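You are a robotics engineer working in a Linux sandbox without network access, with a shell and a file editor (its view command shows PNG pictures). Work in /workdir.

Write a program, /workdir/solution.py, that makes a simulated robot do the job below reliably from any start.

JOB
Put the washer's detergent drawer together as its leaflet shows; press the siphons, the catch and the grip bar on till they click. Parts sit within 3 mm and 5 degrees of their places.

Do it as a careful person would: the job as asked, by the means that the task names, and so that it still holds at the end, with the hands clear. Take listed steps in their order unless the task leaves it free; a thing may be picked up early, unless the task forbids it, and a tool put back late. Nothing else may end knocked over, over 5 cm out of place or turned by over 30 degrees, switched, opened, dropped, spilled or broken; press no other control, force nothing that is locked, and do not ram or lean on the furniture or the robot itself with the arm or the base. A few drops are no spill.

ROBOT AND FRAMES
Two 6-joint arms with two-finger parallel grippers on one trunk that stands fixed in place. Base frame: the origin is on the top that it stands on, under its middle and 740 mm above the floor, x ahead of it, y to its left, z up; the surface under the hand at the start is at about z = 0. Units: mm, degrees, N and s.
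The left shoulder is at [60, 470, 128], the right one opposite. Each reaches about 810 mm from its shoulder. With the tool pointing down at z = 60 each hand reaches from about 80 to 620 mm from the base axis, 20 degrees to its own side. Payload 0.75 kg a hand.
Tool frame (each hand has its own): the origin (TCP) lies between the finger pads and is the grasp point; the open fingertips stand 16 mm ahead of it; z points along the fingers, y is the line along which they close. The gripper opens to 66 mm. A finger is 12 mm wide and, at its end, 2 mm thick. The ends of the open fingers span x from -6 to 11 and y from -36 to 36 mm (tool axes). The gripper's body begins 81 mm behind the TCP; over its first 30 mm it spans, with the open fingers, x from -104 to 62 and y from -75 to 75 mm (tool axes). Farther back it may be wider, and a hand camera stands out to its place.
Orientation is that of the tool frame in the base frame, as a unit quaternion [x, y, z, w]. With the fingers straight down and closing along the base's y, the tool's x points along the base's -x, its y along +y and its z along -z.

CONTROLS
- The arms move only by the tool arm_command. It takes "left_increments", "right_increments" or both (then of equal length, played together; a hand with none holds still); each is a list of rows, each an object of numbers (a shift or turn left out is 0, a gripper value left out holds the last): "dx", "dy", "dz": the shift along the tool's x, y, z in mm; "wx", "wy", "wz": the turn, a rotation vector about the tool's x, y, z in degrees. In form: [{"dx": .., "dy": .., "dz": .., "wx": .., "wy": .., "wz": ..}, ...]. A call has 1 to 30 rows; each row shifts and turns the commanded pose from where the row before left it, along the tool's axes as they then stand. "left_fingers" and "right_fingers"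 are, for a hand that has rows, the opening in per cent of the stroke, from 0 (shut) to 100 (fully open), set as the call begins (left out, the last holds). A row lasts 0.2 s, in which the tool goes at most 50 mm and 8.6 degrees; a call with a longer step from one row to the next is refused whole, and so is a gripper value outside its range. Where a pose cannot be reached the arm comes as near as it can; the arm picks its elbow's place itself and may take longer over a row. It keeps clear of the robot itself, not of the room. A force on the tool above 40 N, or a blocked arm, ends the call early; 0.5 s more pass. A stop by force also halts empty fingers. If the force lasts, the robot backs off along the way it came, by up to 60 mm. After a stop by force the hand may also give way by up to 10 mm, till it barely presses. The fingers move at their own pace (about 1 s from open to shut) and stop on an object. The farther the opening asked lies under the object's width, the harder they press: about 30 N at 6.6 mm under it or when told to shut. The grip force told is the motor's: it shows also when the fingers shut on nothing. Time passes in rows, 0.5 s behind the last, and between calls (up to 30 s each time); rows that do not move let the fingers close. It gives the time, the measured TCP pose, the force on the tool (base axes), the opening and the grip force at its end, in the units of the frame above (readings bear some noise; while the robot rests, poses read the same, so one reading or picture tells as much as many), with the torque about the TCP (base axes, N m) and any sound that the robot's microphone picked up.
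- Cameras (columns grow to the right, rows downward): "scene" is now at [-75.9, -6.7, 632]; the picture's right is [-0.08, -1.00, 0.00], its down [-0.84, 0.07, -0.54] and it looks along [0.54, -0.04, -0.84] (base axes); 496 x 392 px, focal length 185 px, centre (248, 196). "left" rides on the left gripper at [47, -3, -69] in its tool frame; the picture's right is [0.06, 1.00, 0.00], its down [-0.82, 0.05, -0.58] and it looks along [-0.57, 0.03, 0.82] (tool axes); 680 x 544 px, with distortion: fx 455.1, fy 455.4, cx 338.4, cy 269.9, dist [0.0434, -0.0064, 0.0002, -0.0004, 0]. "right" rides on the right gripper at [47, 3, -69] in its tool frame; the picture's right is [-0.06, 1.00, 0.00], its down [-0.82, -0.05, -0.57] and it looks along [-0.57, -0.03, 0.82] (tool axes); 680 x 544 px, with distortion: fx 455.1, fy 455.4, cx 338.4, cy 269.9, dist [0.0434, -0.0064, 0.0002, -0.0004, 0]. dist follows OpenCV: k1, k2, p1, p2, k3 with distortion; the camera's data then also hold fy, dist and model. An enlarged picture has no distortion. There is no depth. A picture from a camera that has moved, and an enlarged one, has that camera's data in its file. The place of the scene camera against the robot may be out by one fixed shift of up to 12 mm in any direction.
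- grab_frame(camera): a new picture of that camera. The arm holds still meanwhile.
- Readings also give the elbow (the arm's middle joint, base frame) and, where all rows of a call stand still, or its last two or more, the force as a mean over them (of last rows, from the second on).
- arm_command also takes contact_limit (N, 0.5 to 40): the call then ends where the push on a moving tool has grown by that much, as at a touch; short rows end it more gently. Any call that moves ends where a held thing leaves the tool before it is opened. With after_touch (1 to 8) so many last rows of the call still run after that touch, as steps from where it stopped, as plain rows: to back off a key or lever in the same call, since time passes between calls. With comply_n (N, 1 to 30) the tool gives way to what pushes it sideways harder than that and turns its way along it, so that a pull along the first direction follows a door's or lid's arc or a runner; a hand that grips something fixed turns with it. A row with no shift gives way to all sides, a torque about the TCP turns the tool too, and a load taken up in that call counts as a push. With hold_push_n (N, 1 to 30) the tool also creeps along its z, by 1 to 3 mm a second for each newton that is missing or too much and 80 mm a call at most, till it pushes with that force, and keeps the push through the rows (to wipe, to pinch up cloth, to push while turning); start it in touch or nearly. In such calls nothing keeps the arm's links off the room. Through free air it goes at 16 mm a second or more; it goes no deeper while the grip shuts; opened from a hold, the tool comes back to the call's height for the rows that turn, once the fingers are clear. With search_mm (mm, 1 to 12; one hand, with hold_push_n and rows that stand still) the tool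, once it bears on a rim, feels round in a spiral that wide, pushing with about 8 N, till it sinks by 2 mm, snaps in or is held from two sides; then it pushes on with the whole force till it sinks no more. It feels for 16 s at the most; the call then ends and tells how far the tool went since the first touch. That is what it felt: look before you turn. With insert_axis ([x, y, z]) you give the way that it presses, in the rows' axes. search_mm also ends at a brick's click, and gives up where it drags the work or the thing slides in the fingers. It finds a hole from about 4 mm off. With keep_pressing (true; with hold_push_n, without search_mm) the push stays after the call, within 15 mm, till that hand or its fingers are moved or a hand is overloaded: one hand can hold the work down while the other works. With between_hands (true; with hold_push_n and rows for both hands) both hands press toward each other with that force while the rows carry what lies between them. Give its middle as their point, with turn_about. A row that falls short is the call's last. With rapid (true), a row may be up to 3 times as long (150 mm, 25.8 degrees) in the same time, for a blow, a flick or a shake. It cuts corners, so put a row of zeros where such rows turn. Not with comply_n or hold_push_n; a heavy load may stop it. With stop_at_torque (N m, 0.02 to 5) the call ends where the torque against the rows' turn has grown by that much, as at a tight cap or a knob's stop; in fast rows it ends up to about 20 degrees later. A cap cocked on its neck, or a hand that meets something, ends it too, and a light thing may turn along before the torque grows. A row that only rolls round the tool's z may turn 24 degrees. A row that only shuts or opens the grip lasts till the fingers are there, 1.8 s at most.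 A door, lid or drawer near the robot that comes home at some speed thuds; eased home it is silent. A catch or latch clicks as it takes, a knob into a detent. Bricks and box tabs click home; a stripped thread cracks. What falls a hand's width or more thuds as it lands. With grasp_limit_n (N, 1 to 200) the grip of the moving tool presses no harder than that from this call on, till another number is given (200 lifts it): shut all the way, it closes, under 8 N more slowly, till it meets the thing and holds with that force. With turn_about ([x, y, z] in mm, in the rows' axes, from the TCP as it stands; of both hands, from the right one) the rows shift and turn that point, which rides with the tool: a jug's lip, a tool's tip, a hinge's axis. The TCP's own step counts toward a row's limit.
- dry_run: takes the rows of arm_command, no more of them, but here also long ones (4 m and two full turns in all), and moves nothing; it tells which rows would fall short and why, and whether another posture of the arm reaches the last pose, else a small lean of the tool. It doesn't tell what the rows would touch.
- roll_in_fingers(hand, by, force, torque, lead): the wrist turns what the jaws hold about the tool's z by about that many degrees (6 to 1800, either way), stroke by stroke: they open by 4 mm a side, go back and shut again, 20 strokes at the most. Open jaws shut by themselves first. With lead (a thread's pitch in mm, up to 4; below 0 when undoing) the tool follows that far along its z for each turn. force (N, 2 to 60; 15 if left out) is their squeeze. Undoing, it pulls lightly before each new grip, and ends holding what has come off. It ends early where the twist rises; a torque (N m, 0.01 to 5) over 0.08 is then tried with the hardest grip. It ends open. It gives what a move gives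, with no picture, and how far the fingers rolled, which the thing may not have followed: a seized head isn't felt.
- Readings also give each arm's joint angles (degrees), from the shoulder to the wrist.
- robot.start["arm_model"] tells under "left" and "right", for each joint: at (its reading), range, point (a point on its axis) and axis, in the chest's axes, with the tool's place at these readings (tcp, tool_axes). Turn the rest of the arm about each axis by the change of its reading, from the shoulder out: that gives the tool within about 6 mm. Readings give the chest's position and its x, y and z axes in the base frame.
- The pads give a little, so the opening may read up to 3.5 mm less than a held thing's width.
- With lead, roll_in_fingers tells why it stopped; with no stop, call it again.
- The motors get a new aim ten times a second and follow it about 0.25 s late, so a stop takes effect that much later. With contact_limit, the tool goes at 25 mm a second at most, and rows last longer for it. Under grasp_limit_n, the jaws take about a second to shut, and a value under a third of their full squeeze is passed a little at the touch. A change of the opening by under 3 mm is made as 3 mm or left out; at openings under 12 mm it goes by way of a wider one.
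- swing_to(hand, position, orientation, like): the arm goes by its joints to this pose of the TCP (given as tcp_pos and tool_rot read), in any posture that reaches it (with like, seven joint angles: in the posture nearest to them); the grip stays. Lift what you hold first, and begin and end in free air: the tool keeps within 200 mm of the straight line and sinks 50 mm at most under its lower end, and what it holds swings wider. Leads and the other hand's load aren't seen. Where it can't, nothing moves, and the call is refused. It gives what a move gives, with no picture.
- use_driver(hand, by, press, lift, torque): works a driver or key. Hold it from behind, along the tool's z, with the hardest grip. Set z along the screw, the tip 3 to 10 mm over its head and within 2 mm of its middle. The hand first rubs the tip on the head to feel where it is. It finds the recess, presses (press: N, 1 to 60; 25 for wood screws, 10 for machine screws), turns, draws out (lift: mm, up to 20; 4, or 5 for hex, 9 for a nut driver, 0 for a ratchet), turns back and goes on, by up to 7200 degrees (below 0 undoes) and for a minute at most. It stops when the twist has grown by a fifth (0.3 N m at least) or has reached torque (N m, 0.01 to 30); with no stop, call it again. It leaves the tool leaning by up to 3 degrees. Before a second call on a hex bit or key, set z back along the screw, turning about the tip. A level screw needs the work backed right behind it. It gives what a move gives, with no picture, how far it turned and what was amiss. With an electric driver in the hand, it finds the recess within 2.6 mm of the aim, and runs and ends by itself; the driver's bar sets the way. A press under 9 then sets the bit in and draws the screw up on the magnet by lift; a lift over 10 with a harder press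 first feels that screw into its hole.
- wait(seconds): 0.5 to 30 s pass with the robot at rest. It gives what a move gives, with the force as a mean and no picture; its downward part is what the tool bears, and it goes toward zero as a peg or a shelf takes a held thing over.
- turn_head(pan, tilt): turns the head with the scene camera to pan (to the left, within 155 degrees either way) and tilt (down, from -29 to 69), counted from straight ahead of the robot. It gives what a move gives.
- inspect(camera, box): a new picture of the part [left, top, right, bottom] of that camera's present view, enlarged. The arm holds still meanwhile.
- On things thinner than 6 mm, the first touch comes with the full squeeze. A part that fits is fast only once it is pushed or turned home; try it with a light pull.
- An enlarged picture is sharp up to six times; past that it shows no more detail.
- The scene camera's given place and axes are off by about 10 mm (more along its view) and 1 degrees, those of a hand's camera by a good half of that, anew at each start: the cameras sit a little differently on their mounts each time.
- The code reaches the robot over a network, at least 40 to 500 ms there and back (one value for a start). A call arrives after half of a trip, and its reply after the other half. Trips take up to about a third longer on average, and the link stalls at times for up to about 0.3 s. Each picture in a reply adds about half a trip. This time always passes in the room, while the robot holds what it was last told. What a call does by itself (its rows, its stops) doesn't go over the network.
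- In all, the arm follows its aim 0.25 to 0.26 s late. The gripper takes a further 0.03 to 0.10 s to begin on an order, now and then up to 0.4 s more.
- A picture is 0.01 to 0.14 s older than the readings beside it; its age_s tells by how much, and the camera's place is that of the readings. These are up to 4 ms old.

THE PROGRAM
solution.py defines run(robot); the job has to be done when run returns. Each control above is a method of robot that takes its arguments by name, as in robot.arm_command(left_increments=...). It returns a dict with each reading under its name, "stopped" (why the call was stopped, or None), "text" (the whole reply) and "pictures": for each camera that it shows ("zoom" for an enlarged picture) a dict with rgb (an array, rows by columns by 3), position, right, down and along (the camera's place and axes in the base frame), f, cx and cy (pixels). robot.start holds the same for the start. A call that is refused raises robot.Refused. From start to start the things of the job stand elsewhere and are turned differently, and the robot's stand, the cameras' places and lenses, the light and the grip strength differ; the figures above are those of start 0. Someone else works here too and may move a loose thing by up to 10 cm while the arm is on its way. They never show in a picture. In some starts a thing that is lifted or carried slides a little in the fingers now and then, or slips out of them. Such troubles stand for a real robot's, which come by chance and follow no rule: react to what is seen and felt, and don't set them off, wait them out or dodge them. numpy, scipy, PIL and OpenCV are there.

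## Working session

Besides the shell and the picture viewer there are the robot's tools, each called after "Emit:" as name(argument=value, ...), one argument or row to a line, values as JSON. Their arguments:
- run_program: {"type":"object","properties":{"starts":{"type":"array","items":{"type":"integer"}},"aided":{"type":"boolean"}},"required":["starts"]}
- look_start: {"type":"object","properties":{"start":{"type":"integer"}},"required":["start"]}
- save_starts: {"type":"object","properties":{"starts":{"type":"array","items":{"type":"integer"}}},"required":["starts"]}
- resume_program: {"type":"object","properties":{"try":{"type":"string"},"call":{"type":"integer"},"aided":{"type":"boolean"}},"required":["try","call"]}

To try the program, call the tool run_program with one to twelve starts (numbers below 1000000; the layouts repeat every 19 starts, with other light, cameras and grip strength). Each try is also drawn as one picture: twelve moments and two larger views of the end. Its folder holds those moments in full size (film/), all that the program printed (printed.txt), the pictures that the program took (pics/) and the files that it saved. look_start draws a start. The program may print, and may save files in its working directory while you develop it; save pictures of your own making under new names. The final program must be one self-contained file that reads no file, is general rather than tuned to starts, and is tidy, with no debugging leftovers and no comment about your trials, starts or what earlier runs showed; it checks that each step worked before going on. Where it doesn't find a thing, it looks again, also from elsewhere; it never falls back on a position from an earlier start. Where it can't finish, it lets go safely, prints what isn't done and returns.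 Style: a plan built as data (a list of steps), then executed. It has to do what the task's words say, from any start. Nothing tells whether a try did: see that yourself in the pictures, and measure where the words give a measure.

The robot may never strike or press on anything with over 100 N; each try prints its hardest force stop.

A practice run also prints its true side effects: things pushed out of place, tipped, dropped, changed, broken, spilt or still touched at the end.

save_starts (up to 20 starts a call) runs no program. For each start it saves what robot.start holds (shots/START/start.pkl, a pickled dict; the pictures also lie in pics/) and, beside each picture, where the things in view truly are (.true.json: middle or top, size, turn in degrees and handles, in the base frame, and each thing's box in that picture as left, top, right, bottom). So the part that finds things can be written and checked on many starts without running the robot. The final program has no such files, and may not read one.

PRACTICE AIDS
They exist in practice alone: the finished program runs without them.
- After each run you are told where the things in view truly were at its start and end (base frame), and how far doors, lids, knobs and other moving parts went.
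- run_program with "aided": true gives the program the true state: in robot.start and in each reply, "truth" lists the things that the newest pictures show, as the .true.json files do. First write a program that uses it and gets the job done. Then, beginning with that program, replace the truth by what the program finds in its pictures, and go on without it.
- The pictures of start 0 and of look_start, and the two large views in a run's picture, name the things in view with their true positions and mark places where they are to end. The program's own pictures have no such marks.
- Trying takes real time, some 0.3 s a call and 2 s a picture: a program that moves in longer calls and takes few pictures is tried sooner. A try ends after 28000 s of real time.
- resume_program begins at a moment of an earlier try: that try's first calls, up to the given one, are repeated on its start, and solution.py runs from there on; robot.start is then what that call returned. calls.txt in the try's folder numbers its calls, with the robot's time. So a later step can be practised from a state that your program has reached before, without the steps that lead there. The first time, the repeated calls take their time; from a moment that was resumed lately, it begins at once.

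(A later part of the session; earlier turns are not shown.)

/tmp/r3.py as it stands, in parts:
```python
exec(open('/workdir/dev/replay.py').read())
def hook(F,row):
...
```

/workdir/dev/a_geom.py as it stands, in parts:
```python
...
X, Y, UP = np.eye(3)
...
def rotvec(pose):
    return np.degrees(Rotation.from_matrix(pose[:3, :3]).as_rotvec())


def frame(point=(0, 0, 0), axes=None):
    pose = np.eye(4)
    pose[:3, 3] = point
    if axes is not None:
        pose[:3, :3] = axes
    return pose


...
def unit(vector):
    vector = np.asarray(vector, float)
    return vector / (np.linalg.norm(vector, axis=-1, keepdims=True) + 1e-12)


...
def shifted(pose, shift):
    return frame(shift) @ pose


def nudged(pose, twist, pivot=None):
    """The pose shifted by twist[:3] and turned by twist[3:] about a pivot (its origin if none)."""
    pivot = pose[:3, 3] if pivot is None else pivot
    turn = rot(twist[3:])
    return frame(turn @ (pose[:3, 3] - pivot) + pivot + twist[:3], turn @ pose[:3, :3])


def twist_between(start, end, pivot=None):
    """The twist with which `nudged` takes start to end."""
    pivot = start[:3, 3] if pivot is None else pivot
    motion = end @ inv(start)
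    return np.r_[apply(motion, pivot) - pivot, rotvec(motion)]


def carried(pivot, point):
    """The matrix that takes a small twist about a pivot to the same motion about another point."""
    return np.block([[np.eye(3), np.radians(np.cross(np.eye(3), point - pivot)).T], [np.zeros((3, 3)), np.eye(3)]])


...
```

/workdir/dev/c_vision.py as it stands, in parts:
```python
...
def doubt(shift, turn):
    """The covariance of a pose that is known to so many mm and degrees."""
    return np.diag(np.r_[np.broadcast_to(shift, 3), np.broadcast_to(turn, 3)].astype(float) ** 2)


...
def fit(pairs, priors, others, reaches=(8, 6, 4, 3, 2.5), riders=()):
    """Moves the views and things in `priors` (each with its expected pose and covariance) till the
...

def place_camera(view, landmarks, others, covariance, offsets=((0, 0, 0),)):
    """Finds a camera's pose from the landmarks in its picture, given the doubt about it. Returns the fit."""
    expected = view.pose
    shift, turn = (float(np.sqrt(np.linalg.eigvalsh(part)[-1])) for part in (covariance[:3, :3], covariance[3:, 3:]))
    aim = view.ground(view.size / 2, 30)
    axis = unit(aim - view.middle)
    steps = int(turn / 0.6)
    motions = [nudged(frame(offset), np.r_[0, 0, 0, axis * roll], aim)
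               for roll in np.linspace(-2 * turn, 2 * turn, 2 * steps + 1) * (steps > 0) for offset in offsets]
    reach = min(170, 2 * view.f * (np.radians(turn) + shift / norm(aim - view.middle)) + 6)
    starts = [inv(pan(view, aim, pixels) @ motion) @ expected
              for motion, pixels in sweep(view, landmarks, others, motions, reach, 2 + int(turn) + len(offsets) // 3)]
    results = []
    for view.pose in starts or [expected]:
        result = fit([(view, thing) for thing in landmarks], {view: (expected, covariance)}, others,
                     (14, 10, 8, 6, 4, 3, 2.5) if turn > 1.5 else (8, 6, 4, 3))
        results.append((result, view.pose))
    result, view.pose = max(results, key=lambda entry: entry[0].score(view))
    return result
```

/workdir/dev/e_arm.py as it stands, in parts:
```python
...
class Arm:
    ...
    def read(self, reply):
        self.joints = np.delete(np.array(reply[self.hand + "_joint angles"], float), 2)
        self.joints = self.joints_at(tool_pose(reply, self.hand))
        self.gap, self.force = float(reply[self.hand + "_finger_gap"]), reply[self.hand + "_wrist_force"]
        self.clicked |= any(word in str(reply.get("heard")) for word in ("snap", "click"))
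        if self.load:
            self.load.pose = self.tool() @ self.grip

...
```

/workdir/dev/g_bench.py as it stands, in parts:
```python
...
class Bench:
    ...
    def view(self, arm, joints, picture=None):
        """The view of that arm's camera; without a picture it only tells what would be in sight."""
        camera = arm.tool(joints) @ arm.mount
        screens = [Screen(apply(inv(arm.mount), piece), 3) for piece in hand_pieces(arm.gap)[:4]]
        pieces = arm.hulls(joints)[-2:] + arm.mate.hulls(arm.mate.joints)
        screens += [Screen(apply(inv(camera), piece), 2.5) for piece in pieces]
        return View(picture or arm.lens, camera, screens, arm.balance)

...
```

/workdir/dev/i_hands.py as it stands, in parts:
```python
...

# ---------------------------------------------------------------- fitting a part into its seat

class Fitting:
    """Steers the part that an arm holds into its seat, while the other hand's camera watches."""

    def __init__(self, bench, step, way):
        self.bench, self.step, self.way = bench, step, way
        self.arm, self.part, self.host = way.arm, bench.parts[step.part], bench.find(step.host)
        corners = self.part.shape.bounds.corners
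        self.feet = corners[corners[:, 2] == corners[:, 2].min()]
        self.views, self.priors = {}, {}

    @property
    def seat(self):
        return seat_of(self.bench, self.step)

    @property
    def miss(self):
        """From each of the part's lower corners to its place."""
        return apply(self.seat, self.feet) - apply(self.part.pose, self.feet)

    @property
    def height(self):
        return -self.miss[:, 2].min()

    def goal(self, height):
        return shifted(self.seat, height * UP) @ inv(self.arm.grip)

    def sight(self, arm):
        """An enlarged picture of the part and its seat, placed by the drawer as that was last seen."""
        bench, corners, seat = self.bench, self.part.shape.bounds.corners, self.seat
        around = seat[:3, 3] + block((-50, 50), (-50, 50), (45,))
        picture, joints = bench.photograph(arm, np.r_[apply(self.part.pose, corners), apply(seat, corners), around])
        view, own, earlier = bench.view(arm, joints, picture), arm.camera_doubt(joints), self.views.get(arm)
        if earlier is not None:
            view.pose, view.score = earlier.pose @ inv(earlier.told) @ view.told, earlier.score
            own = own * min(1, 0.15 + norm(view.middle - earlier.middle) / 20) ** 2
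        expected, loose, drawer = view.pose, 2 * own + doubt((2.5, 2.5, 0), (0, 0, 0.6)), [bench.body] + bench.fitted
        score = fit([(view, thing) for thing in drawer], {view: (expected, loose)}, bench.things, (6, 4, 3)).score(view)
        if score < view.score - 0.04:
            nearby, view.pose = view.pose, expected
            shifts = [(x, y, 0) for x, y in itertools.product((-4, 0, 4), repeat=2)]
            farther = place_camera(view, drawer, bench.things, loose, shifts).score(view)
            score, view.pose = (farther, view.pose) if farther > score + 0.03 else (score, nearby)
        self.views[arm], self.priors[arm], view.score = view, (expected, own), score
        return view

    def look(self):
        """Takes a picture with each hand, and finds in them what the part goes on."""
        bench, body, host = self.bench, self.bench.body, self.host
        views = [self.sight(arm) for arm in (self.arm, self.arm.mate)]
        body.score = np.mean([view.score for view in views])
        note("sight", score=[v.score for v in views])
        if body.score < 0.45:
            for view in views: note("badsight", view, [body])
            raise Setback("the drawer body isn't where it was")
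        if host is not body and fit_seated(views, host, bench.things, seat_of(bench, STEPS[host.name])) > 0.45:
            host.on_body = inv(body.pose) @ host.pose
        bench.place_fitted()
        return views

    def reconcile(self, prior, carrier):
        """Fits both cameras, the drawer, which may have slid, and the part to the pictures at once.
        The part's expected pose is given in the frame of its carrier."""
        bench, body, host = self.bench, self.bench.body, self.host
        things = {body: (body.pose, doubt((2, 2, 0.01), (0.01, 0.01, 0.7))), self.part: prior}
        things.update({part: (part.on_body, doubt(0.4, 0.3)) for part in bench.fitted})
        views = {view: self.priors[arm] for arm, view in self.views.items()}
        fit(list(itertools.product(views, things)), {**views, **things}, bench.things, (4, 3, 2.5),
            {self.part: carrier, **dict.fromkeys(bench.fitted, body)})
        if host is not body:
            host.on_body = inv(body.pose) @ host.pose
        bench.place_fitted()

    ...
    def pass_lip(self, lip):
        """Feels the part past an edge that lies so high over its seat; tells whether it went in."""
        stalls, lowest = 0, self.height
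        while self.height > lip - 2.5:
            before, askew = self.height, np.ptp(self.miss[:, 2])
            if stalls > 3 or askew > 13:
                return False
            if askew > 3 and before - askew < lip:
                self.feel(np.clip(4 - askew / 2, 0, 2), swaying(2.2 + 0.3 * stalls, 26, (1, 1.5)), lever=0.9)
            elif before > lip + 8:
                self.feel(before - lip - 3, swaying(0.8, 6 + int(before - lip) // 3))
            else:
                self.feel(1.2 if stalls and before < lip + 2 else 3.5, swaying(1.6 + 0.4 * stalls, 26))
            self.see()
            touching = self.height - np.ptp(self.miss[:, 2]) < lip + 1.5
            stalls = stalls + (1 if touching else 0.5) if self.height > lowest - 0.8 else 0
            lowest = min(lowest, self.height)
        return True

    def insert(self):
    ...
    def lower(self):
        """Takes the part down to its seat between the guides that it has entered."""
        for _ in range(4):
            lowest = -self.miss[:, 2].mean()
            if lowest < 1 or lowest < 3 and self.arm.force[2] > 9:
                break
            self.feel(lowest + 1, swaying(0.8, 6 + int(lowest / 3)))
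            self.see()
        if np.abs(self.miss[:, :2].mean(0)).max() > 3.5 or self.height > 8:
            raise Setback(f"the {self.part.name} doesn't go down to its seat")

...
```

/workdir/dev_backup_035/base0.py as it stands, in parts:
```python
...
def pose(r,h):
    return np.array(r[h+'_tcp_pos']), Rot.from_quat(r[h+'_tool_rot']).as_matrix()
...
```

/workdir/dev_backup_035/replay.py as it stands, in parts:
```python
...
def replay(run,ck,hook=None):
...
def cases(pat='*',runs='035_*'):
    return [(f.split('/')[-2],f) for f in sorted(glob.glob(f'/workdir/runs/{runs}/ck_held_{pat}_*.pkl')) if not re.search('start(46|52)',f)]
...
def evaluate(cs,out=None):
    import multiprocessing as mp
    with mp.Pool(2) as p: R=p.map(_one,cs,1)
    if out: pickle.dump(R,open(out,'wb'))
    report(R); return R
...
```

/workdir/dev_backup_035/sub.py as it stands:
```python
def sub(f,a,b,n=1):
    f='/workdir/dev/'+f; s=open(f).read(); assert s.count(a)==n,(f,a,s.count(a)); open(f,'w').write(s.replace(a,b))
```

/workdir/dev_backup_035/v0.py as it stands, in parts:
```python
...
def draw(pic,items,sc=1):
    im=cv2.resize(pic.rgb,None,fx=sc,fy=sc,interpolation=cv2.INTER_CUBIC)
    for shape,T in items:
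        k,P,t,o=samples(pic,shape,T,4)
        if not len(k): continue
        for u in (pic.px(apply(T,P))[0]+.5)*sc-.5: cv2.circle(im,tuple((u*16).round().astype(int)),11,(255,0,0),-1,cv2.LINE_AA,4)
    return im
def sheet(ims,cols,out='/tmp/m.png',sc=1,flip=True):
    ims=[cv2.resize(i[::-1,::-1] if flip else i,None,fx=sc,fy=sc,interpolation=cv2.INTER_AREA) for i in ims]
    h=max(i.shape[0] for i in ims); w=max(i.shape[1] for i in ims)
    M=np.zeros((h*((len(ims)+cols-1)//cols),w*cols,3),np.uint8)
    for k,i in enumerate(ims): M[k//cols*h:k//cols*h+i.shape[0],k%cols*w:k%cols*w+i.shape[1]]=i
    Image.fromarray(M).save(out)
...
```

```bash
cd /workdir && cat dev/replay.py dev/ck.py dev/off.py; python3 - <<'E'
import cv2,numpy as np
for f,pts in (('runs/036_start66/v131_pregrasp.jpg',[(420,338),(380,360),(450,400),(433,420),(430,509),(343,450),(550,420)]),('runs/036_start66/v137_pregrasp.jpg',[(400,250),(600,240),(660,390),(620,370),(250,480)]),('runs/036_start61/v148_pregrasp.jpg',[(500,20),(600,15),(400,346),(370,400),(450,380)])):
    im=cv2.GaussianBlur(cv2.imread(f).astype(np.float32),(0,0),1); h=cv2.cvtColor(im,cv2.COLOR_BGR2HSV)
    print(f,[h[y,x].round(2).tolist() for x,y in pts])
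E
```

```text
# offline replay of the looks of an insertion. usage: exec; rows=replay(run, ckfile)
exec(open('/workdir/dev/ck.py').read())
import re
def note(*a,**k): pass
_L={}
def runlog(run):
    if run not in _L:
        _L.clear()
        n=[int(l.split()[0]) for l in open(f'/workdir/runs/{run}/calls.txt') if 'inspect' in l]
        fs=sorted(glob.glob(f'/workdir/runs/{run}/pics/*_zoom.png'),key=lambda f:int(f.split('/')[-1].split('_')[0]))
        _L[run]=pickle.load(open(f'/workdir/runs/{run}/log.pkl','rb')),dict(zip(n,fs))
    return _L[run]
def replay(run,ck,hook=None):
    b=restore(ck); c0=DEV['calls']; L,pics=runlog(run)
    arm=[a for a in b.arms if a.load][0]; step=[s for s in PLAN if s.part==arm.load.name][0]
    F=Fitting(b,step,b.errand); F.post_watcher=lambda:None
    L=[e for e in L if e[0]>c0]; rows=[]; first=True; i=0
    while i<len(L):
        e=L[i]
        if e[1]=='inspect':
            if not (i+1<len(L) and L[i+1][1]=='inspect'): break
            q={x[2]['camera']:loadpic(pics[x[0]]) for x in L[i:i+2]}
            b.photograph=lambda a,points=None:(q[a.hand],a.joints_at(camera_pose(q[a.hand])@inv(a.told_mount)))
            ok=True
            try:
                if arm.load is None:
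                    F.part.clicked=step.clicks; F.check()
                elif first: F.measure()
                else: F.see()
            except Setback: ok=False
            first=False
            rows.append(dict(call=e[0],held=arm.load is not None,ok=ok,miss=F.miss,height=F.height,off=misfit(b,step),engaged=F.height<step.lips[-1]-3,score=DEV.get('score')))
            if hook: hook(F,rows[-1])
            if arm.load is None: break
            i+=2; continue
        if e[2].get(arm.hand+'_fingers',0)>0: arm.load=None
        if 'left_tcp_pos' in e[3]:
            for a in b.arms: a.read(e[3])
        i+=1
    return step.part,rows
def cases(pat='*',runs='035_*'):
    return [(f.split('/')[-2],f) for f in sorted(glob.glob(f'/workdir/runs/{runs}/ck_held_{pat}_*.pkl')) if not re.search('start(46|52)',f)]
def _one(c):
    try: return (c[0],)+replay(*c)
    except Exception: print(c,traceback.format_exc()); return c[0],'',[]
def evaluate(cs,out=None):
    import multiprocessing as mp
    with mp.Pool(2) as p: R=p.map(_one,cs,1)
    if out: pickle.dump(R,open(out,'wb'))
    report(R); return R
def report(R):
    for s in PLAN:
        rs=[r for _,n,rows in R if n==s.part for r in rows]
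        if not rs: continue
        h=np.array([r['off'] for r in rs if r['held'] and r['engaged']] or [np.zeros(6)]); c=np.array([r['off'] for r in rs if not r['held']])
        lat=np.array([np.r_[r['miss'][:,:2].mean(0)] for r in rs if r['held'] and r['engaged']] or [np.zeros(2)])
        print('%-16s'%s.part,'held n=%d'%len(h),'mean',lat.mean(0),'rms',np.sqrt((lat**2).mean(0)),'max',abs(lat).max(0),'| check mean',c.mean(0),'rms',np.sqrt((c**2).mean(0)),'bad',sum(not r['ok'] for r in rs))
# offline: load a checkpoint
src="import os\n"+''.join(open(f).read() for f in sorted(__import__('glob').glob('/workdir/dev/[a-z]_*.py')))+open('/workdir/dev/devtail.txt').read()
exec(compile(src,'all','exec'))
exec(open('/workdir/dev/off.py').read().replace("for f in sorted(glob.glob('/workdir/dev/[a-z]_*.py')): exec(compile(open(f).read(),f,'exec'))",""))
DEV['robot']=None
def note(*a,**k): print(a[0],' '.join('%s=%s' % (x, fmt(y)) for x, y in k.items()))
def offview(b,arm,path):
    pic=loadpic(path); j=arm.joints_at(camera_pose(pic)@inv(arm.told_mount))
    arm.joints=inverse(arm.hand,camera_pose(pic)@inv(arm.told_mount))[0]; 
    return pic,arm.joints
def callpic(run,call):
    n=[int(l.split()[0]) for l in open(f'/workdir/runs/{run}/calls.txt') if 'inspect' in l]
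    return sorted(glob.glob(f'/workdir/runs/{run}/pics/*_zoom.png'),key=lambda f:int(f.split('/')[-1].split('_')[0]))[n.index(call)]
def callview(b,run,call,fix=True):
    """sets both arms to where they were at that call, returns (arm, view)"""
    L=pickle.load(open(f'/workdir/runs/{run}/log.pkl','rb'))
    e=[x for x in L if x[0]==call][0]; arm=b.arms[e[2]['camera']=='right']
    r=[x for x in L if x[0]<call and 'left_tcp_pos' in x[3]][-1][3]
    for a in b.arms: a.read(r)
    pic=loadpic(callpic(run,call)); j=arm.joints_at(camera_pose(pic)@inv(arm.told_mount))
    return arm,(b.fix(arm,pic,j) if fix else b.view(arm,j,pic))
# offline helpers
import json,glob,sys,pickle,time,os
from PIL import Image
for f in sorted(glob.glob('/workdir/dev/[a-z]_*.py')): exec(compile(open(f).read(),f,'exec'))
np.set_printoptions(precision=2,suppress=True,linewidth=200)
def loadpic(path):
    c=json.load(open(path[:-4]+'.json')); c={k:np.array(v) if isinstance(v,list) else v for k,v in c.items()}
    c['rgb']=np.array(Image.open(path).convert('RGB')); return c
def startmount(s,h):
    d=pickle.load(open(f'/workdir/shots/{s}/start.pkl','rb')); return inv(tool_pose(d,h))@camera_pose(d['pictures'][h])
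def own_screens(M,gap=66,m=4): return [Screen(apply(inv(M),p),m) for p in hand_pieces(gap)[:4]]
def draw(view,things,sc=1,others=None):
    im=cv2.resize(view.rgb,None,fx=sc,fy=sc,interpolation=cv2.INTER_CUBIC)
    for t in things:
        s=view.samples(t,things if others is None else others,4,3000)
        for u in (view.project(apply(t.pose,s[:,0]))[0]+.5)*sc-.5: cv2.circle(im,tuple((u*16).round().astype(int)),11,(255,0,0) if t.colour not in('orange','brown') else (0,255,255),-1,cv2.LINE_AA,4)
    return im
def sheet(ims,cols,out='/tmp/m.png',sc=1,flip=True,labels=None):
    ims=[cv2.resize(i[::-1,::-1] if flip else i,None,fx=sc,fy=sc,interpolation=cv2.INTER_AREA) for i in ims]
    h=max(i.shape[0] for i in ims); w=max(i.shape[1] for i in ims)
    M=np.zeros((h*((len(ims)+cols-1)//cols),w*cols,3),np.uint8)
    for k,i in enumerate(ims):
        if labels: cv2.putText(i,str(labels[k]),(3,14),0,.45,(255,255,0),1)
        M[k//cols*h:k//cols*h+i.shape[0],k%cols*w:k%cols*w+i.shape[1]]=i
    Image.fromarray(M).save(out)
def truth(s):
    d={}
    for c in ['scene','left','right']:
        for t in json.load(open(f'/workdir/shots/{s}/pics/000_{c}.true.json'))['things']: d[t['name']]=t
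    return d
runs/036_start66/v131_pregrasp.jpg [[118.80999755859375, 0.30000001192092896, 152.77999877929688], [111.81999969482422, 0.2199999988079071, 100.56999969482422], [105.33999633789062, 0.20000000298023224, 91.87999725341797], [108.83999633789062, 0.23999999463558197, 160.64999389648438], [41.90999984741211, 0.3700000047683716, 137.41000366210938], [111.62000274658203, 0.23000000417232513, 183.14999389648438], [118.6500015258789, 0.5799999833106995, 89.83999633789062]]
runs/036_start66/v137_pregrasp.jpg [[133.36000061035156, 0.25999999046325684, 107.44000244140625], [355.79998779296875, 0.1599999964237213, 8.720000267028809], [110.13999938964844, 0.25999999046325684, 109.72000122070312], [123.91999816894531, 0.4399999976158142, 150.6999969482422], [120.86000061035156, 0.4699999988079071, 100.2699966430664]]
runs/036_start61/v148_pregrasp.jpg [[119.41999816894531, 0.25999999046325684, 95.62999725341797], [48.0, 0.28999999165534973, 17.40999984741211], [86.55000305175781, 0.3499999940395355, 131.85000610351562], [98.51000213623047, 0.15000000596046448, 98.41999816894531], [113.05000305175781, 0.4000000059604645, 64.88999938964844]]
```

```bash
cd /workdir && cp -r dev dev_backup_036 && python3 - <<'E'
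exec(open('dev/sub.py').read())
sub('c_vision.py','''def place_camera(view, landmarks, others, covariance, offsets=((0, 0, 0),)):
    """Finds a camera's pose from the landmarks in its picture, given the doubt about it. Returns the fit."""''',
'''def place_camera(view, landmarks, others, covariance, slides=(np.eye(4),)):
    """Finds a camera's pose from the landmarks in its picture, given the doubt about it and the motions
    that they may have made. Returns the fit."""''')
sub('c_vision.py','''    motions = [nudged(frame(offset), np.r_[0, 0, 0, axis * roll], aim)
               for roll in np.linspace(-2 * turn, 2 * turn, 2 * steps + 1) * (steps > 0) for offset in offsets]''',
'''    motions = [nudged(slide, np.r_[0, 0, 0, axis * roll], aim)
               for roll in np.linspace(-2 * turn, 2 * turn, 2 * steps + 1) * (steps > 0) for slide in slides]''')
sub('c_vision.py','2 + int(turn) + len(offsets) // 3','2 + int(turn) + len(slides) // 4')
sub('i_hands.py','''        expected, loose, drawer = view.pose, 2 * own + doubt((2.5, 2.5, 0), (0, 0, 0.6)), [bench.body] + bench.fitted
        score = fit([(view, thing) for thing in drawer], {view: (expected, loose)}, bench.things, (6, 4, 3)).score(view)
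        if score < view.score - 0.04:
            nearby, view.pose = view.pose, expected
            shifts = [(x, y, 0) for x, y in itertools.product((-4, 0, 4), repeat=2)]
            farther = place_camera(view, drawer, bench.things, loose, shifts).score(view)
            score, view.pose = (farther, view.pose) if farther > score + 0.03 else (score, nearby)
        self.views[arm], self.priors[arm], view.score = view, (expected, own), score
        return view
''','''        expected, drawer, middle = view.pose, [bench.body] + bench.fitted, bench.body.middle
        slid = carried(middle, view.middle) @ SLIDE @ carried(middle, view.middle).T
        pairs = [(view, thing) for thing in drawer]
        score = fit(pairs, {view: (expected, 2 * own + slid)}, bench.things, (6, 4, 3)).score(view)
        if score < max(view.score - 0.04, 0.66):
            nearby, view.pose, away = view.pose, expected, unit((middle - view.middle) * [1, 1, 0])
            slides = [nudged(np.eye(4), np.r_[shift * away, yaw * UP], middle)
                      for shift in (-5, 0, 5) for yaw in (-2.4, -1.2, 0, 1.2, 2.4)]
            farther = place_camera(view, drawer, bench.things, 2 * (own + slid), slides).score(view)
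            score, view.pose = (farther, view.pose) if farther > score + 0.03 else (score, nearby)
        self.views[arm], self.priors[arm], view.score = view, (expected, own), score
        return view
''')
sub('i_hands.py','''        body.score = np.mean([view.score for view in views])
''','''        body.score = views[1].score
''')
sub('i_hands.py','''        things = {body: (body.pose, doubt((2, 2, 0.01), (0.01, 0.01, 0.7))), self.part: prior}''','''        things = {body: (body.pose, SLIDE), self.part: prior}''')
sub('i_hands.py','''# ---------------------------------------------------------------- fitting a part into its seat

''','''# ---------------------------------------------------------------- fitting a part into its seat

# How far the drawer may slide on its mat from one look to the next.
SLIDE = doubt((2.2, 2.2, 0.01), (0.01, 0.01, 0.7))


''')
sub('i_hands.py','''            lowest = min(lowest, self.height)
        return True
''','''            lowest = min(lowest, self.height)
        return self.in_line
''')
sub('i_hands.py','''    def goal(self, height):''','''    @property
    def in_line(self):
        return np.abs(self.miss[:, :2]).max() < 4

    def goal(self, height):''')
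sub('i_hands.py','''            if lowest < 1 or lowest < 3 and self.arm.force[2] > 9:''','''            if lowest < 1 or lowest < 3 and self.arm.force[2] > 9 or not self.in_line:''')
sub('i_hands.py','''        if np.abs(self.miss[:, :2].mean(0)).max() > 3.5 or self.height > 8:''','''        if not self.in_line or self.height > 8:''')
E
cat > /tmp/r9.py <<'E'
exec(open('/workdir/dev/replay.py').read())
ims=[];lab=[]
def hook(F,r):
    print(r['call'],[round(v.score,2) for v in F.views.values()],r['miss'][[0,3]].ravel(),F.bench.body.pose[:2,3],rotvec(F.bench.body.pose)[2].round(2))
    if r['call'] in (85,88,97):
        for v in F.views.values(): ims.append(draw(v,[F.part,F.bench.body],1,F.bench.things)); lab.append(r['call'])
t=time.process_time()
replay('036_start61',sorted(glob.glob('/workdir/runs/036_start61/ck_held_long_divider_*.pkl'),key=len)[0],hook)
print(time.process_time()-t)
sheet(ims,3,sc=.8,labels=lab)
E
python3 /tmp/r9.py; cat /tmp/r3.py
```

```text
63 [0.81, 0.82] [ -1.26  -2.33 -60.74  -0.37  -2.35 -63.4 ] [ 0.2 -0.3] -0.16
67 [0.83, 0.82] [  0.82  -0.47 -53.22   0.52  -0.46 -53.73] [ 0.28 -0.05] -0.17
70 [0.83, 0.82] [ -1.65  -0.62 -51.72  -1.17  -0.63 -50.34] [ 0.23 -0.11] -0.15
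73 [0.79, 0.8] [  0.65  -0.11 -48.63  -0.38  -0.06 -48.25] [ 0.33 -0.2 ] -0.17
76 [0.8, 0.8] [ -0.27  -0.14 -46.62   0.91  -0.19 -46.45] [ 0.16 -0.12] -0.15
79 [0.78, 0.82] [ -0.51   2.77 -47.81   0.25   2.78 -43.14] [ 0.19 -0.16] -0.15
82 [0.76, 0.8] [  5.04   0.35 -43.52  -0.1    0.65 -37.63] [-0.08  0.5 ] -0.0
85 [0.76, 0.81] [  6.19  -0.82 -37.72   0.19  -0.56 -38.72] [ 1.67 -0.84] 0.2
88 [0.38, 0.78] [ 7.8   0.96 -4.81  0.59  1.14 -0.44] [ 5.61 -3.47] 1.78
91 [0.35, 0.82] [ 7.55  0.14 -2.14  0.4   0.28  0.53] [ 5.46 -3.24] 1.82
94 [0.36, 0.82] [ 6.05 -1.38  0.66 -0.28 -1.28  1.28] [ 5.19 -3.19] 1.87
97 [0.38, 0.79] [ 6.58 -0.54  0.33 -0.39 -0.42  1.85] [ 5.49 -3.22] 1.92
104 [0.83, 0.81] [  1.47  -3.33 -64.37   0.77  -3.32 -62.28] [ 5.4  -3.28] 1.92
108 [0.81, 0.81] [  0.37  -1.77 -52.53  -0.16  -1.77 -51.65] [ 5.65 -3.34] 1.92
111 [0.79, 0.81] [  0.3    0.83 -47.33   1.71   0.83 -47.6 ] [ 5.56 -3.31] 1.92
114 [0.78, 0.83] [ -2.57   1.03 -47.75  -2.11   1.05 -44.97] [ 5.54 -3.35] 1.92
117 [0.77, 0.8] [  2.59   0.07 -44.08   0.23   0.22 -35.97] [ 5.73 -3.68] 1.89
120 [0.78, 0.83] [  5.04   0.52 -43.18  -0.06   0.58 -43.73] [ 5.74 -3.12] 1.94
123 [0.74, 0.8] [ -0.89  -0.4  -41.14   0.69  -0.39 -41.59] [ 6.3  -3.91] 2.18
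126 [0.76, 0.81] [ -0.97  -0.2  -38.1    0.08  -0.19 -36.72] [ 6.54 -4.41] 2.22
129 [0.42, 0.83] [-0.84 -0.98 -0.68 -0.38 -0.98 -0.69] [ 7.5  -5.45] 2.28
136 [0.69, 0.85] [-0.33 -0.08  0.29 -0.39 -0.08  0.02] [ 7.56 -5.62] 2.28
11.783556776
exec(open('/workdir/dev/replay.py').read())
def hook(F,row):
    if row['held']:
        tool=F.views[F.arm].pose@inv(F.arm.mount); nominal=tool@inv(F.way.grasp); p=nearest_twin(F.part,F.part.pose,nominal)
        row['grip']=twist_between(inv(tool)@nominal,inv(tool)@p,np.array([3,0,8.]))
def _one(c): return (c[0],)+replay(*c,hook)
R=evaluate(cases(sys.argv[1]),'/tmp/R3.pkl')
for s in PLAN:
    for run,n,rows in R:
        if n==s.part:
            g=np.array([r['grip'] for r in rows if r['held']])
            if (abs(g[:,[1,3,5]]).max(0)>[0.6,1.5,1]).any(): print('   ',n,run[-2:],'first',g[0],'median',np.median(g,0)[[1,3,5]],'sd',g.std(0)[[1,3,5]])
```

View /tmp/m.png

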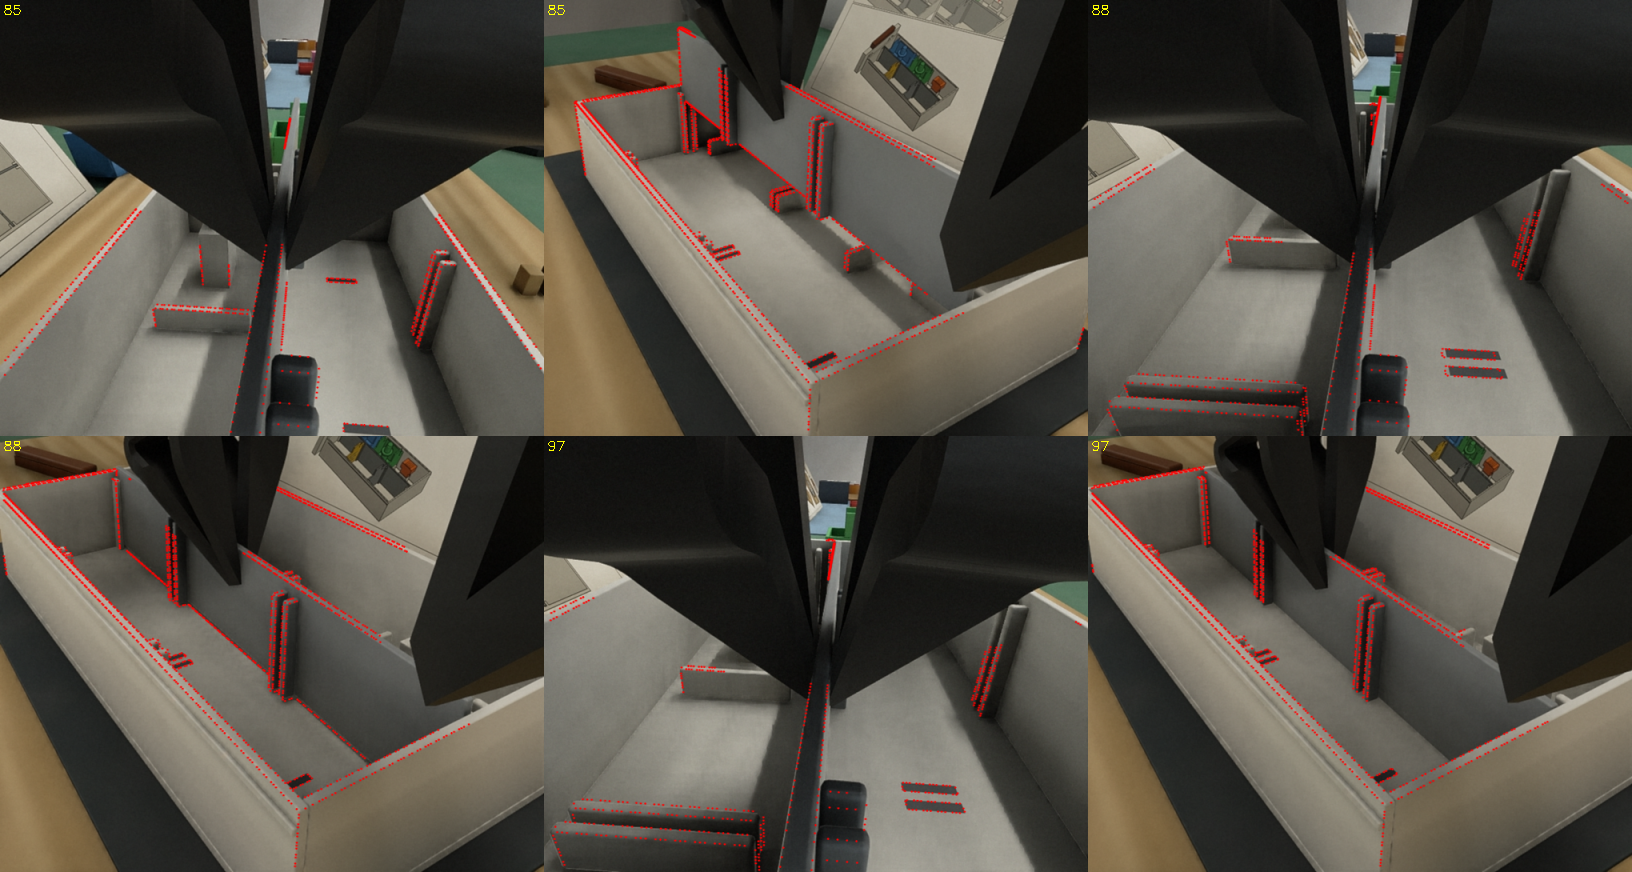

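```bash
cd /workdir && cat > /tmp/r9.py <<'E'
exec(open('/workdir/dev/replay.py').read())
ims=[];lab=[]
def hook(F,r):
    if r['call'] in (88,129):
        v=F.views[F.arm]; b=F.bench; p0=v.pose; exp,own=F.priors[F.arm]
        print('from expected',twist_between(exp,p0), np.sqrt(np.diag(own)))
        res=[]
        for s in itertools.product((-6,-3,0,3,6),repeat=3):
            v.pose=shifted(p0,np.array(s,float))
            sc=fit([(v,b.body)],{v:(p0,doubt(5,1.5))},b.things,(12,10,8,6,4,3)).score(v); res.append((sc,v.pose))
        res.sort(key=lambda e:-e[0])
        for sc,p in res[:3]: print(round(sc,2),twist_between(exp,p))
        v.pose=res[0][1]; ims.append(draw(v,[F.part,b.body],1,b.things)); v.pose=p0; ims.append(draw(v,[F.part,b.body],1,b.things))
replay('036_start61',sorted(glob.glob('/workdir/runs/036_start61/ck_held_long_divider_*.pkl'),key=len)[0],hook)
sheet(ims,2,sc=1)
E
python3 /tmp/r9.py
```

```text
from expected [-0.54  0.89  0.85  0.09  0.2  -0.18] [1.1  1.14 1.07 0.18 0.19 0.19]
0.41 [-0.91  0.25  0.07  0.1  -0.27  0.22]
0.41 [-1.46 -0.28  1.49  0.42  0.41  0.73]
0.37 [0.85 0.68 2.89 0.82 0.37 0.03]
from expected [-0.58  0.33 -0.05  0.01 -0.11  0.12] [1.09 1.13 1.07 0.18 0.19 0.18]
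0.41 [-0.79  0.29 -0.07  0.02 -0.21  0.17]
0.37 [-0.73  0.45  2.45  0.79 -0.33  0.3 ]
0.37 [-0.75  0.31 -3.27 -1.08 -0.16 -0.04]
```

View /tmp/m.png

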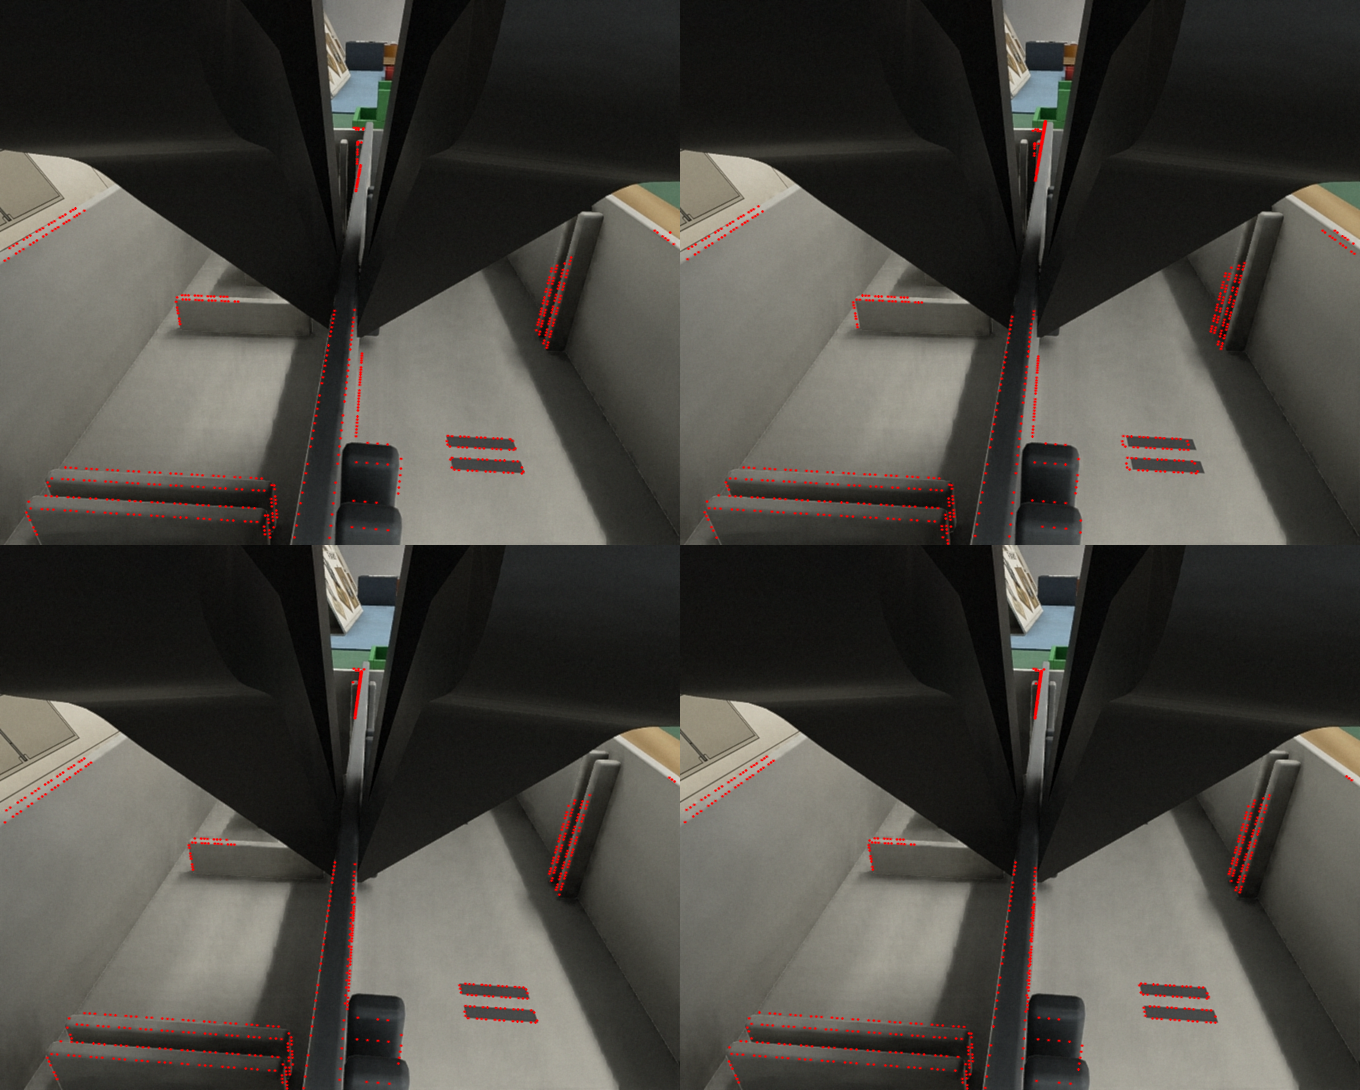

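```bash
cd /workdir && cat > /tmp/r3.py <<'E'
exec(open('/workdir/dev/replay.py').read())
def _one(c): return (c[0],)+replay(*c)
R=evaluate(cases(sys.argv[1],sys.argv[2]),'/tmp/R3.pkl')
E
time OPENBLAS_NUM_THREADS=1 timeout 570 python3 /tmp/r3.py '*' '036_*'
```

```text
long divider     held n=41 mean [ 0.2  -0.21] rms [1.31 0.55] max [4.19 1.33] | check mean [ 0.37  0.12 -0.1   0.02 -0.39 -0.01] rms [0.49 0.34 0.12 0.05 0.41 0.06] bad 0
liquid flap      held n=34 mean [-0.39  0.13] rms [0.83 0.68] max [1.57 1.59] | check mean [ 0.67 -0.46  0.01 -0.13 -0.03 -0.15] rms [0.95 0.55 0.31 0.37 0.3  0.25] bad 0
short divider    held n=35 mean [-0.39 -0.04] rms [0.71 0.51] max [1.45 1.11] | check mean [ 0.86 -0.17 -0.17  0.02 -0.08 -0.21] rms [1.01 0.46 0.21 0.41 0.13 0.33] bad 0
softener cup     held n=27 mean [-0.23 -0.06] rms [0.87 0.6 ] max [2.03 1.12] | check mean [ 0.38  0.47 -0.05  0.08  0.1   0.04] rms [0.79 0.54 0.08 0.09 0.13 0.16] bad 0
bleach cup       held n=31 mean [-0.4  -0.33] rms [0.82 0.63] max [1.54 1.1 ] | check mean [ 0.72  0.34 -0.08  0.06  0.09  0.02] rms [0.82 0.59 0.1  0.09 0.15 0.12] bad 0
softener siphon  held n=11 mean [0.16 0.17] rms [0.37 0.52] max [0.6  1.43] | check mean [ 0.13 -0.05 -0.11 -0.01 -0.18 -0.  ] rms [0.19 0.11 0.14 0.14 0.37 0.  ] bad 0
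bleach siphon    held n=10 mean [0.02 0.3 ] rms [0.26 0.5 ] max [0.56 0.94] | check mean [ 0.05 -0.01 -0.06 -0.06 -0.08  0.  ] rms [0.07 0.06 0.07 0.16 0.16 0.  ] bad 0
release catch    held n=14 mean [0.05 0.24] rms [0.64 0.35] max [1.69 0.79] | check mean [-0.    0.03  0.6  -0.02 -0.24  0.16] rms [0.07 0.06 0.6  0.16 0.31 0.4 ] bad 0
front panel      held n=31 mean [0.11 0.01] rms [0.37 0.31] max [0.64 0.53] | check mean [-0.2   0.11  0.14  0.06  0.09  0.12] rms [0.41 0.3  0.17 0.09 0.1  0.17] bad 0
grip bar         held n=9 mean [0.24 0.06] rms [0.47 0.46] max [0.92 0.81] | check mean [ 0.04  0.03 -0.11 -0.83  0.27  0.15] rms [0.14 0.21 0.21 0.88 0.29 0.3 ] bad 0
real	5m18.268s
user	10m10.704s
sys	0m5.802s
```

```bash
cd /workdir && for s in 66 62 63 65; do echo == $s; grep -B26 -A12 "retry" runs/036_start$s/dev.txt | grep "  at\|retry\|STEP" | cut -c1-150; done
```

```text
== 66
[205 480s]   at miss=[-0.59 1.25 -49.4 -0.56 1.23 -49.3] pressed=-5.24 force=1.10
[208 488s]   at miss=[-0.27 0.40 -51.6 -0.34 0.45 -51.1] pressed=-2.37 force=-4.10
[211 495s]   at miss=[-0.24 -0.95 -53.7 -0.26 -0.94 -52.6] pressed=2.80 force=0.10
[214 502s]   at miss=[0.73 -1.51 -53.7 0.71 -1.50 -52.7] pressed=6.05 force=0.60
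[217 510s]   at miss=[-0.09 -0.94 -52.1 -0.30 -0.80 -51.2] pressed=7.61 force=1.40
[220 517s]   at miss=[-0.45 0.29 -49.8 -0.45 0.29 -49.9] pressed=9.52 force=-0.30
[220 517s] retry 
[223 520s]   at miss=[-0.19 -0.35 -58.9 -0.53 -0.13 -59.4] pressed=-15.73 force=-5.10
[227 525s]   at miss=[-1.61 -1.47 -55.5 -1.64 -1.45 -54.9] pressed=13.54 force=3.40
[282 652s]   at miss=[0.47 0.17 -46.0 -0.18 0.74 -46.0] pressed=-10.47 force=0.00
[285 660s]   at miss=[-0.27 -0.01 -48.6 -0.32 0.04 -48.0] pressed=-4.97 force=-0.60
[288 667s]   at miss=[0.52 1.68 -49.1 0.46 1.73 -48.8] pressed=-2.83 force=-2.50
[291 675s]   at miss=[-1.06 -3.05 -55.8 -1.23 -2.92 -54.4] pressed=3.71 force=0.90
[294 682s]   at miss=[0.05 1.53 -52.8 0.17 1.42 -52.6] pressed=5.53 force=0.50
[297 689s]   at miss=[-0.07 -1.98 -52.5 -0.30 -1.78 -51.5] pressed=8.22 force=2.70
[297 689s] retry 
[300 692s]   at miss=[-0.04 -2.38 -62.8 -0.48 -1.99 -62.0] pressed=-13.10 force=-2.50
[304 697s]   at miss=[0.69 -0.14 -53.0 0.81 -0.25 -52.5] pressed=11.41 force=3.10
== 62
[231 522s]   at miss=[-0.88 1.22 -48.7 -0.50 0.97 -48.6] pressed=-6.51 force=-0.80
[234 529s]   at miss=[0.11 -0.01 -47.7 -0.15 0.16 -47.1] pressed=-4.06 force=-2.20
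[237 536s]   at miss=[-1.05 0.58 -48.5 -1.07 0.59 -48.0] pressed=-0.17 force=-1.50
[240 543s]   at miss=[-0.08 0.61 -49.1 0.07 0.51 -48.8] pressed=1.70 force=-1.80
[243 550s]   at miss=[-0.09 -0.65 -49.8 -0.01 -0.71 -49.2] pressed=3.46 force=-0.10
[246 557s]   at miss=[0.83 -0.74 -48.7 0.57 -0.56 -48.6] pressed=3.75 force=-0.10
[246 557s] retry 
[249 559s]   at miss=[1.16 0.37 -55.4 0.74 0.65 -56.2] pressed=-19.07 force=-6.30
[253 563s]   at miss=[0.79 -0.26 -51.8 0.77 -0.25 -51.4] pressed=8.34 force=3.60
[517 1134s]   at miss=[0.33 0.02 -61.2 0.27 0.41 -60.8] pressed=6.67 force=1.70
[521 1138s]   at miss=[0.89 0.90 -52.6 0.94 0.57 -52.4] pressed=-4.48 force=2.00
[524 1145s]   at miss=[-0.83 0.94 -51.7 -0.70 0.07 -51.9] pressed=-1.74 force=0.90
[527 1152s]   at miss=[1.94 -0.14 -51.4 1.92 -0.03 -51.7] pressed=-0.93 force=-3.20
[530 1159s]   at miss=[-0.36 0.28 -52.0 -0.36 0.28 -52.5] pressed=0.96 force=-2.20
[533 1166s]   at miss=[-0.72 1.32 -51.8 -0.62 0.69 -52.9] pressed=2.45 force=-0.70
[533 1166s] retry 
[536 1168s]   at miss=[-0.29 1.01 -65.4 -0.05 -0.56 -65.7] pressed=-11.75 force=-6.90
[540 1172s]   at miss=[-0.22 0.52 -56.8 -0.18 0.27 -57.2] pressed=8.21 force=3.90
== 63
[253 612s]   at miss=[1.94 -0.80 -48.4 1.43 -0.34 -48.5] pressed=-8.48 force=-0.90
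[256 619s]   at miss=[-2.73 0.63 -50.7 -2.64 0.55 -49.8] pressed=-3.09 force=-0.80
[259 627s]   at miss=[0.22 2.82 -49.4 0.82 2.28 -49.7] pressed=-0.48 force=-1.60
[262 634s]   at miss=[0.28 -0.46 -51.2 0.11 -0.31 -50.8] pressed=2.01 force=-2.30
[265 642s]   at miss=[-0.80 -1.10 -50.5 -0.98 -0.94 -49.7] pressed=4.21 force=-1.10
[268 650s]   at miss=[-1.23 -2.69 -49.9 -1.74 -2.24 -48.8] pressed=7.14 force=2.90
[268 650s] retry 
[271 653s]   at miss=[-2.84 -2.93 -63.7 -2.94 -2.84 -63.0] pressed=-11.67 force=-4.90
[275 658s]   at miss=[-0.27 -0.37 -52.9 -0.52 -0.14 -52.8] pressed=5.08 force=3.10
== 65
[255 547s]   at miss=[0.27 0.21 -48.7 0.42 0.07 -48.6] pressed=-5.02 force=1.00
[258 554s]   at miss=[-1.17 0.87 -48.5 -1.05 0.76 -48.2] pressed=-2.06 force=-1.40
[261 561s]   at miss=[-0.58 0.57 -48.5 -0.64 0.62 -48.3] pressed=-0.84 force=0.80
[264 568s]   at miss=[0.90 1.39 -47.8 0.76 1.51 -48.0] pressed=0.22 force=-1.30
[267 576s]   at miss=[-0.53 -1.28 -49.4 -0.51 -1.30 -48.8] pressed=2.35 force=1.40
[267 576s] retry 
[270 578s]   at miss=[-1.10 -0.86 -59.7 -1.00 -0.95 -59.6] pressed=-14.24 force=-3.00
[274 582s]   at miss=[-0.17 -0.09 -52.9 -0.24 -0.03 -52.9] pressed=5.68 force=2.80
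```

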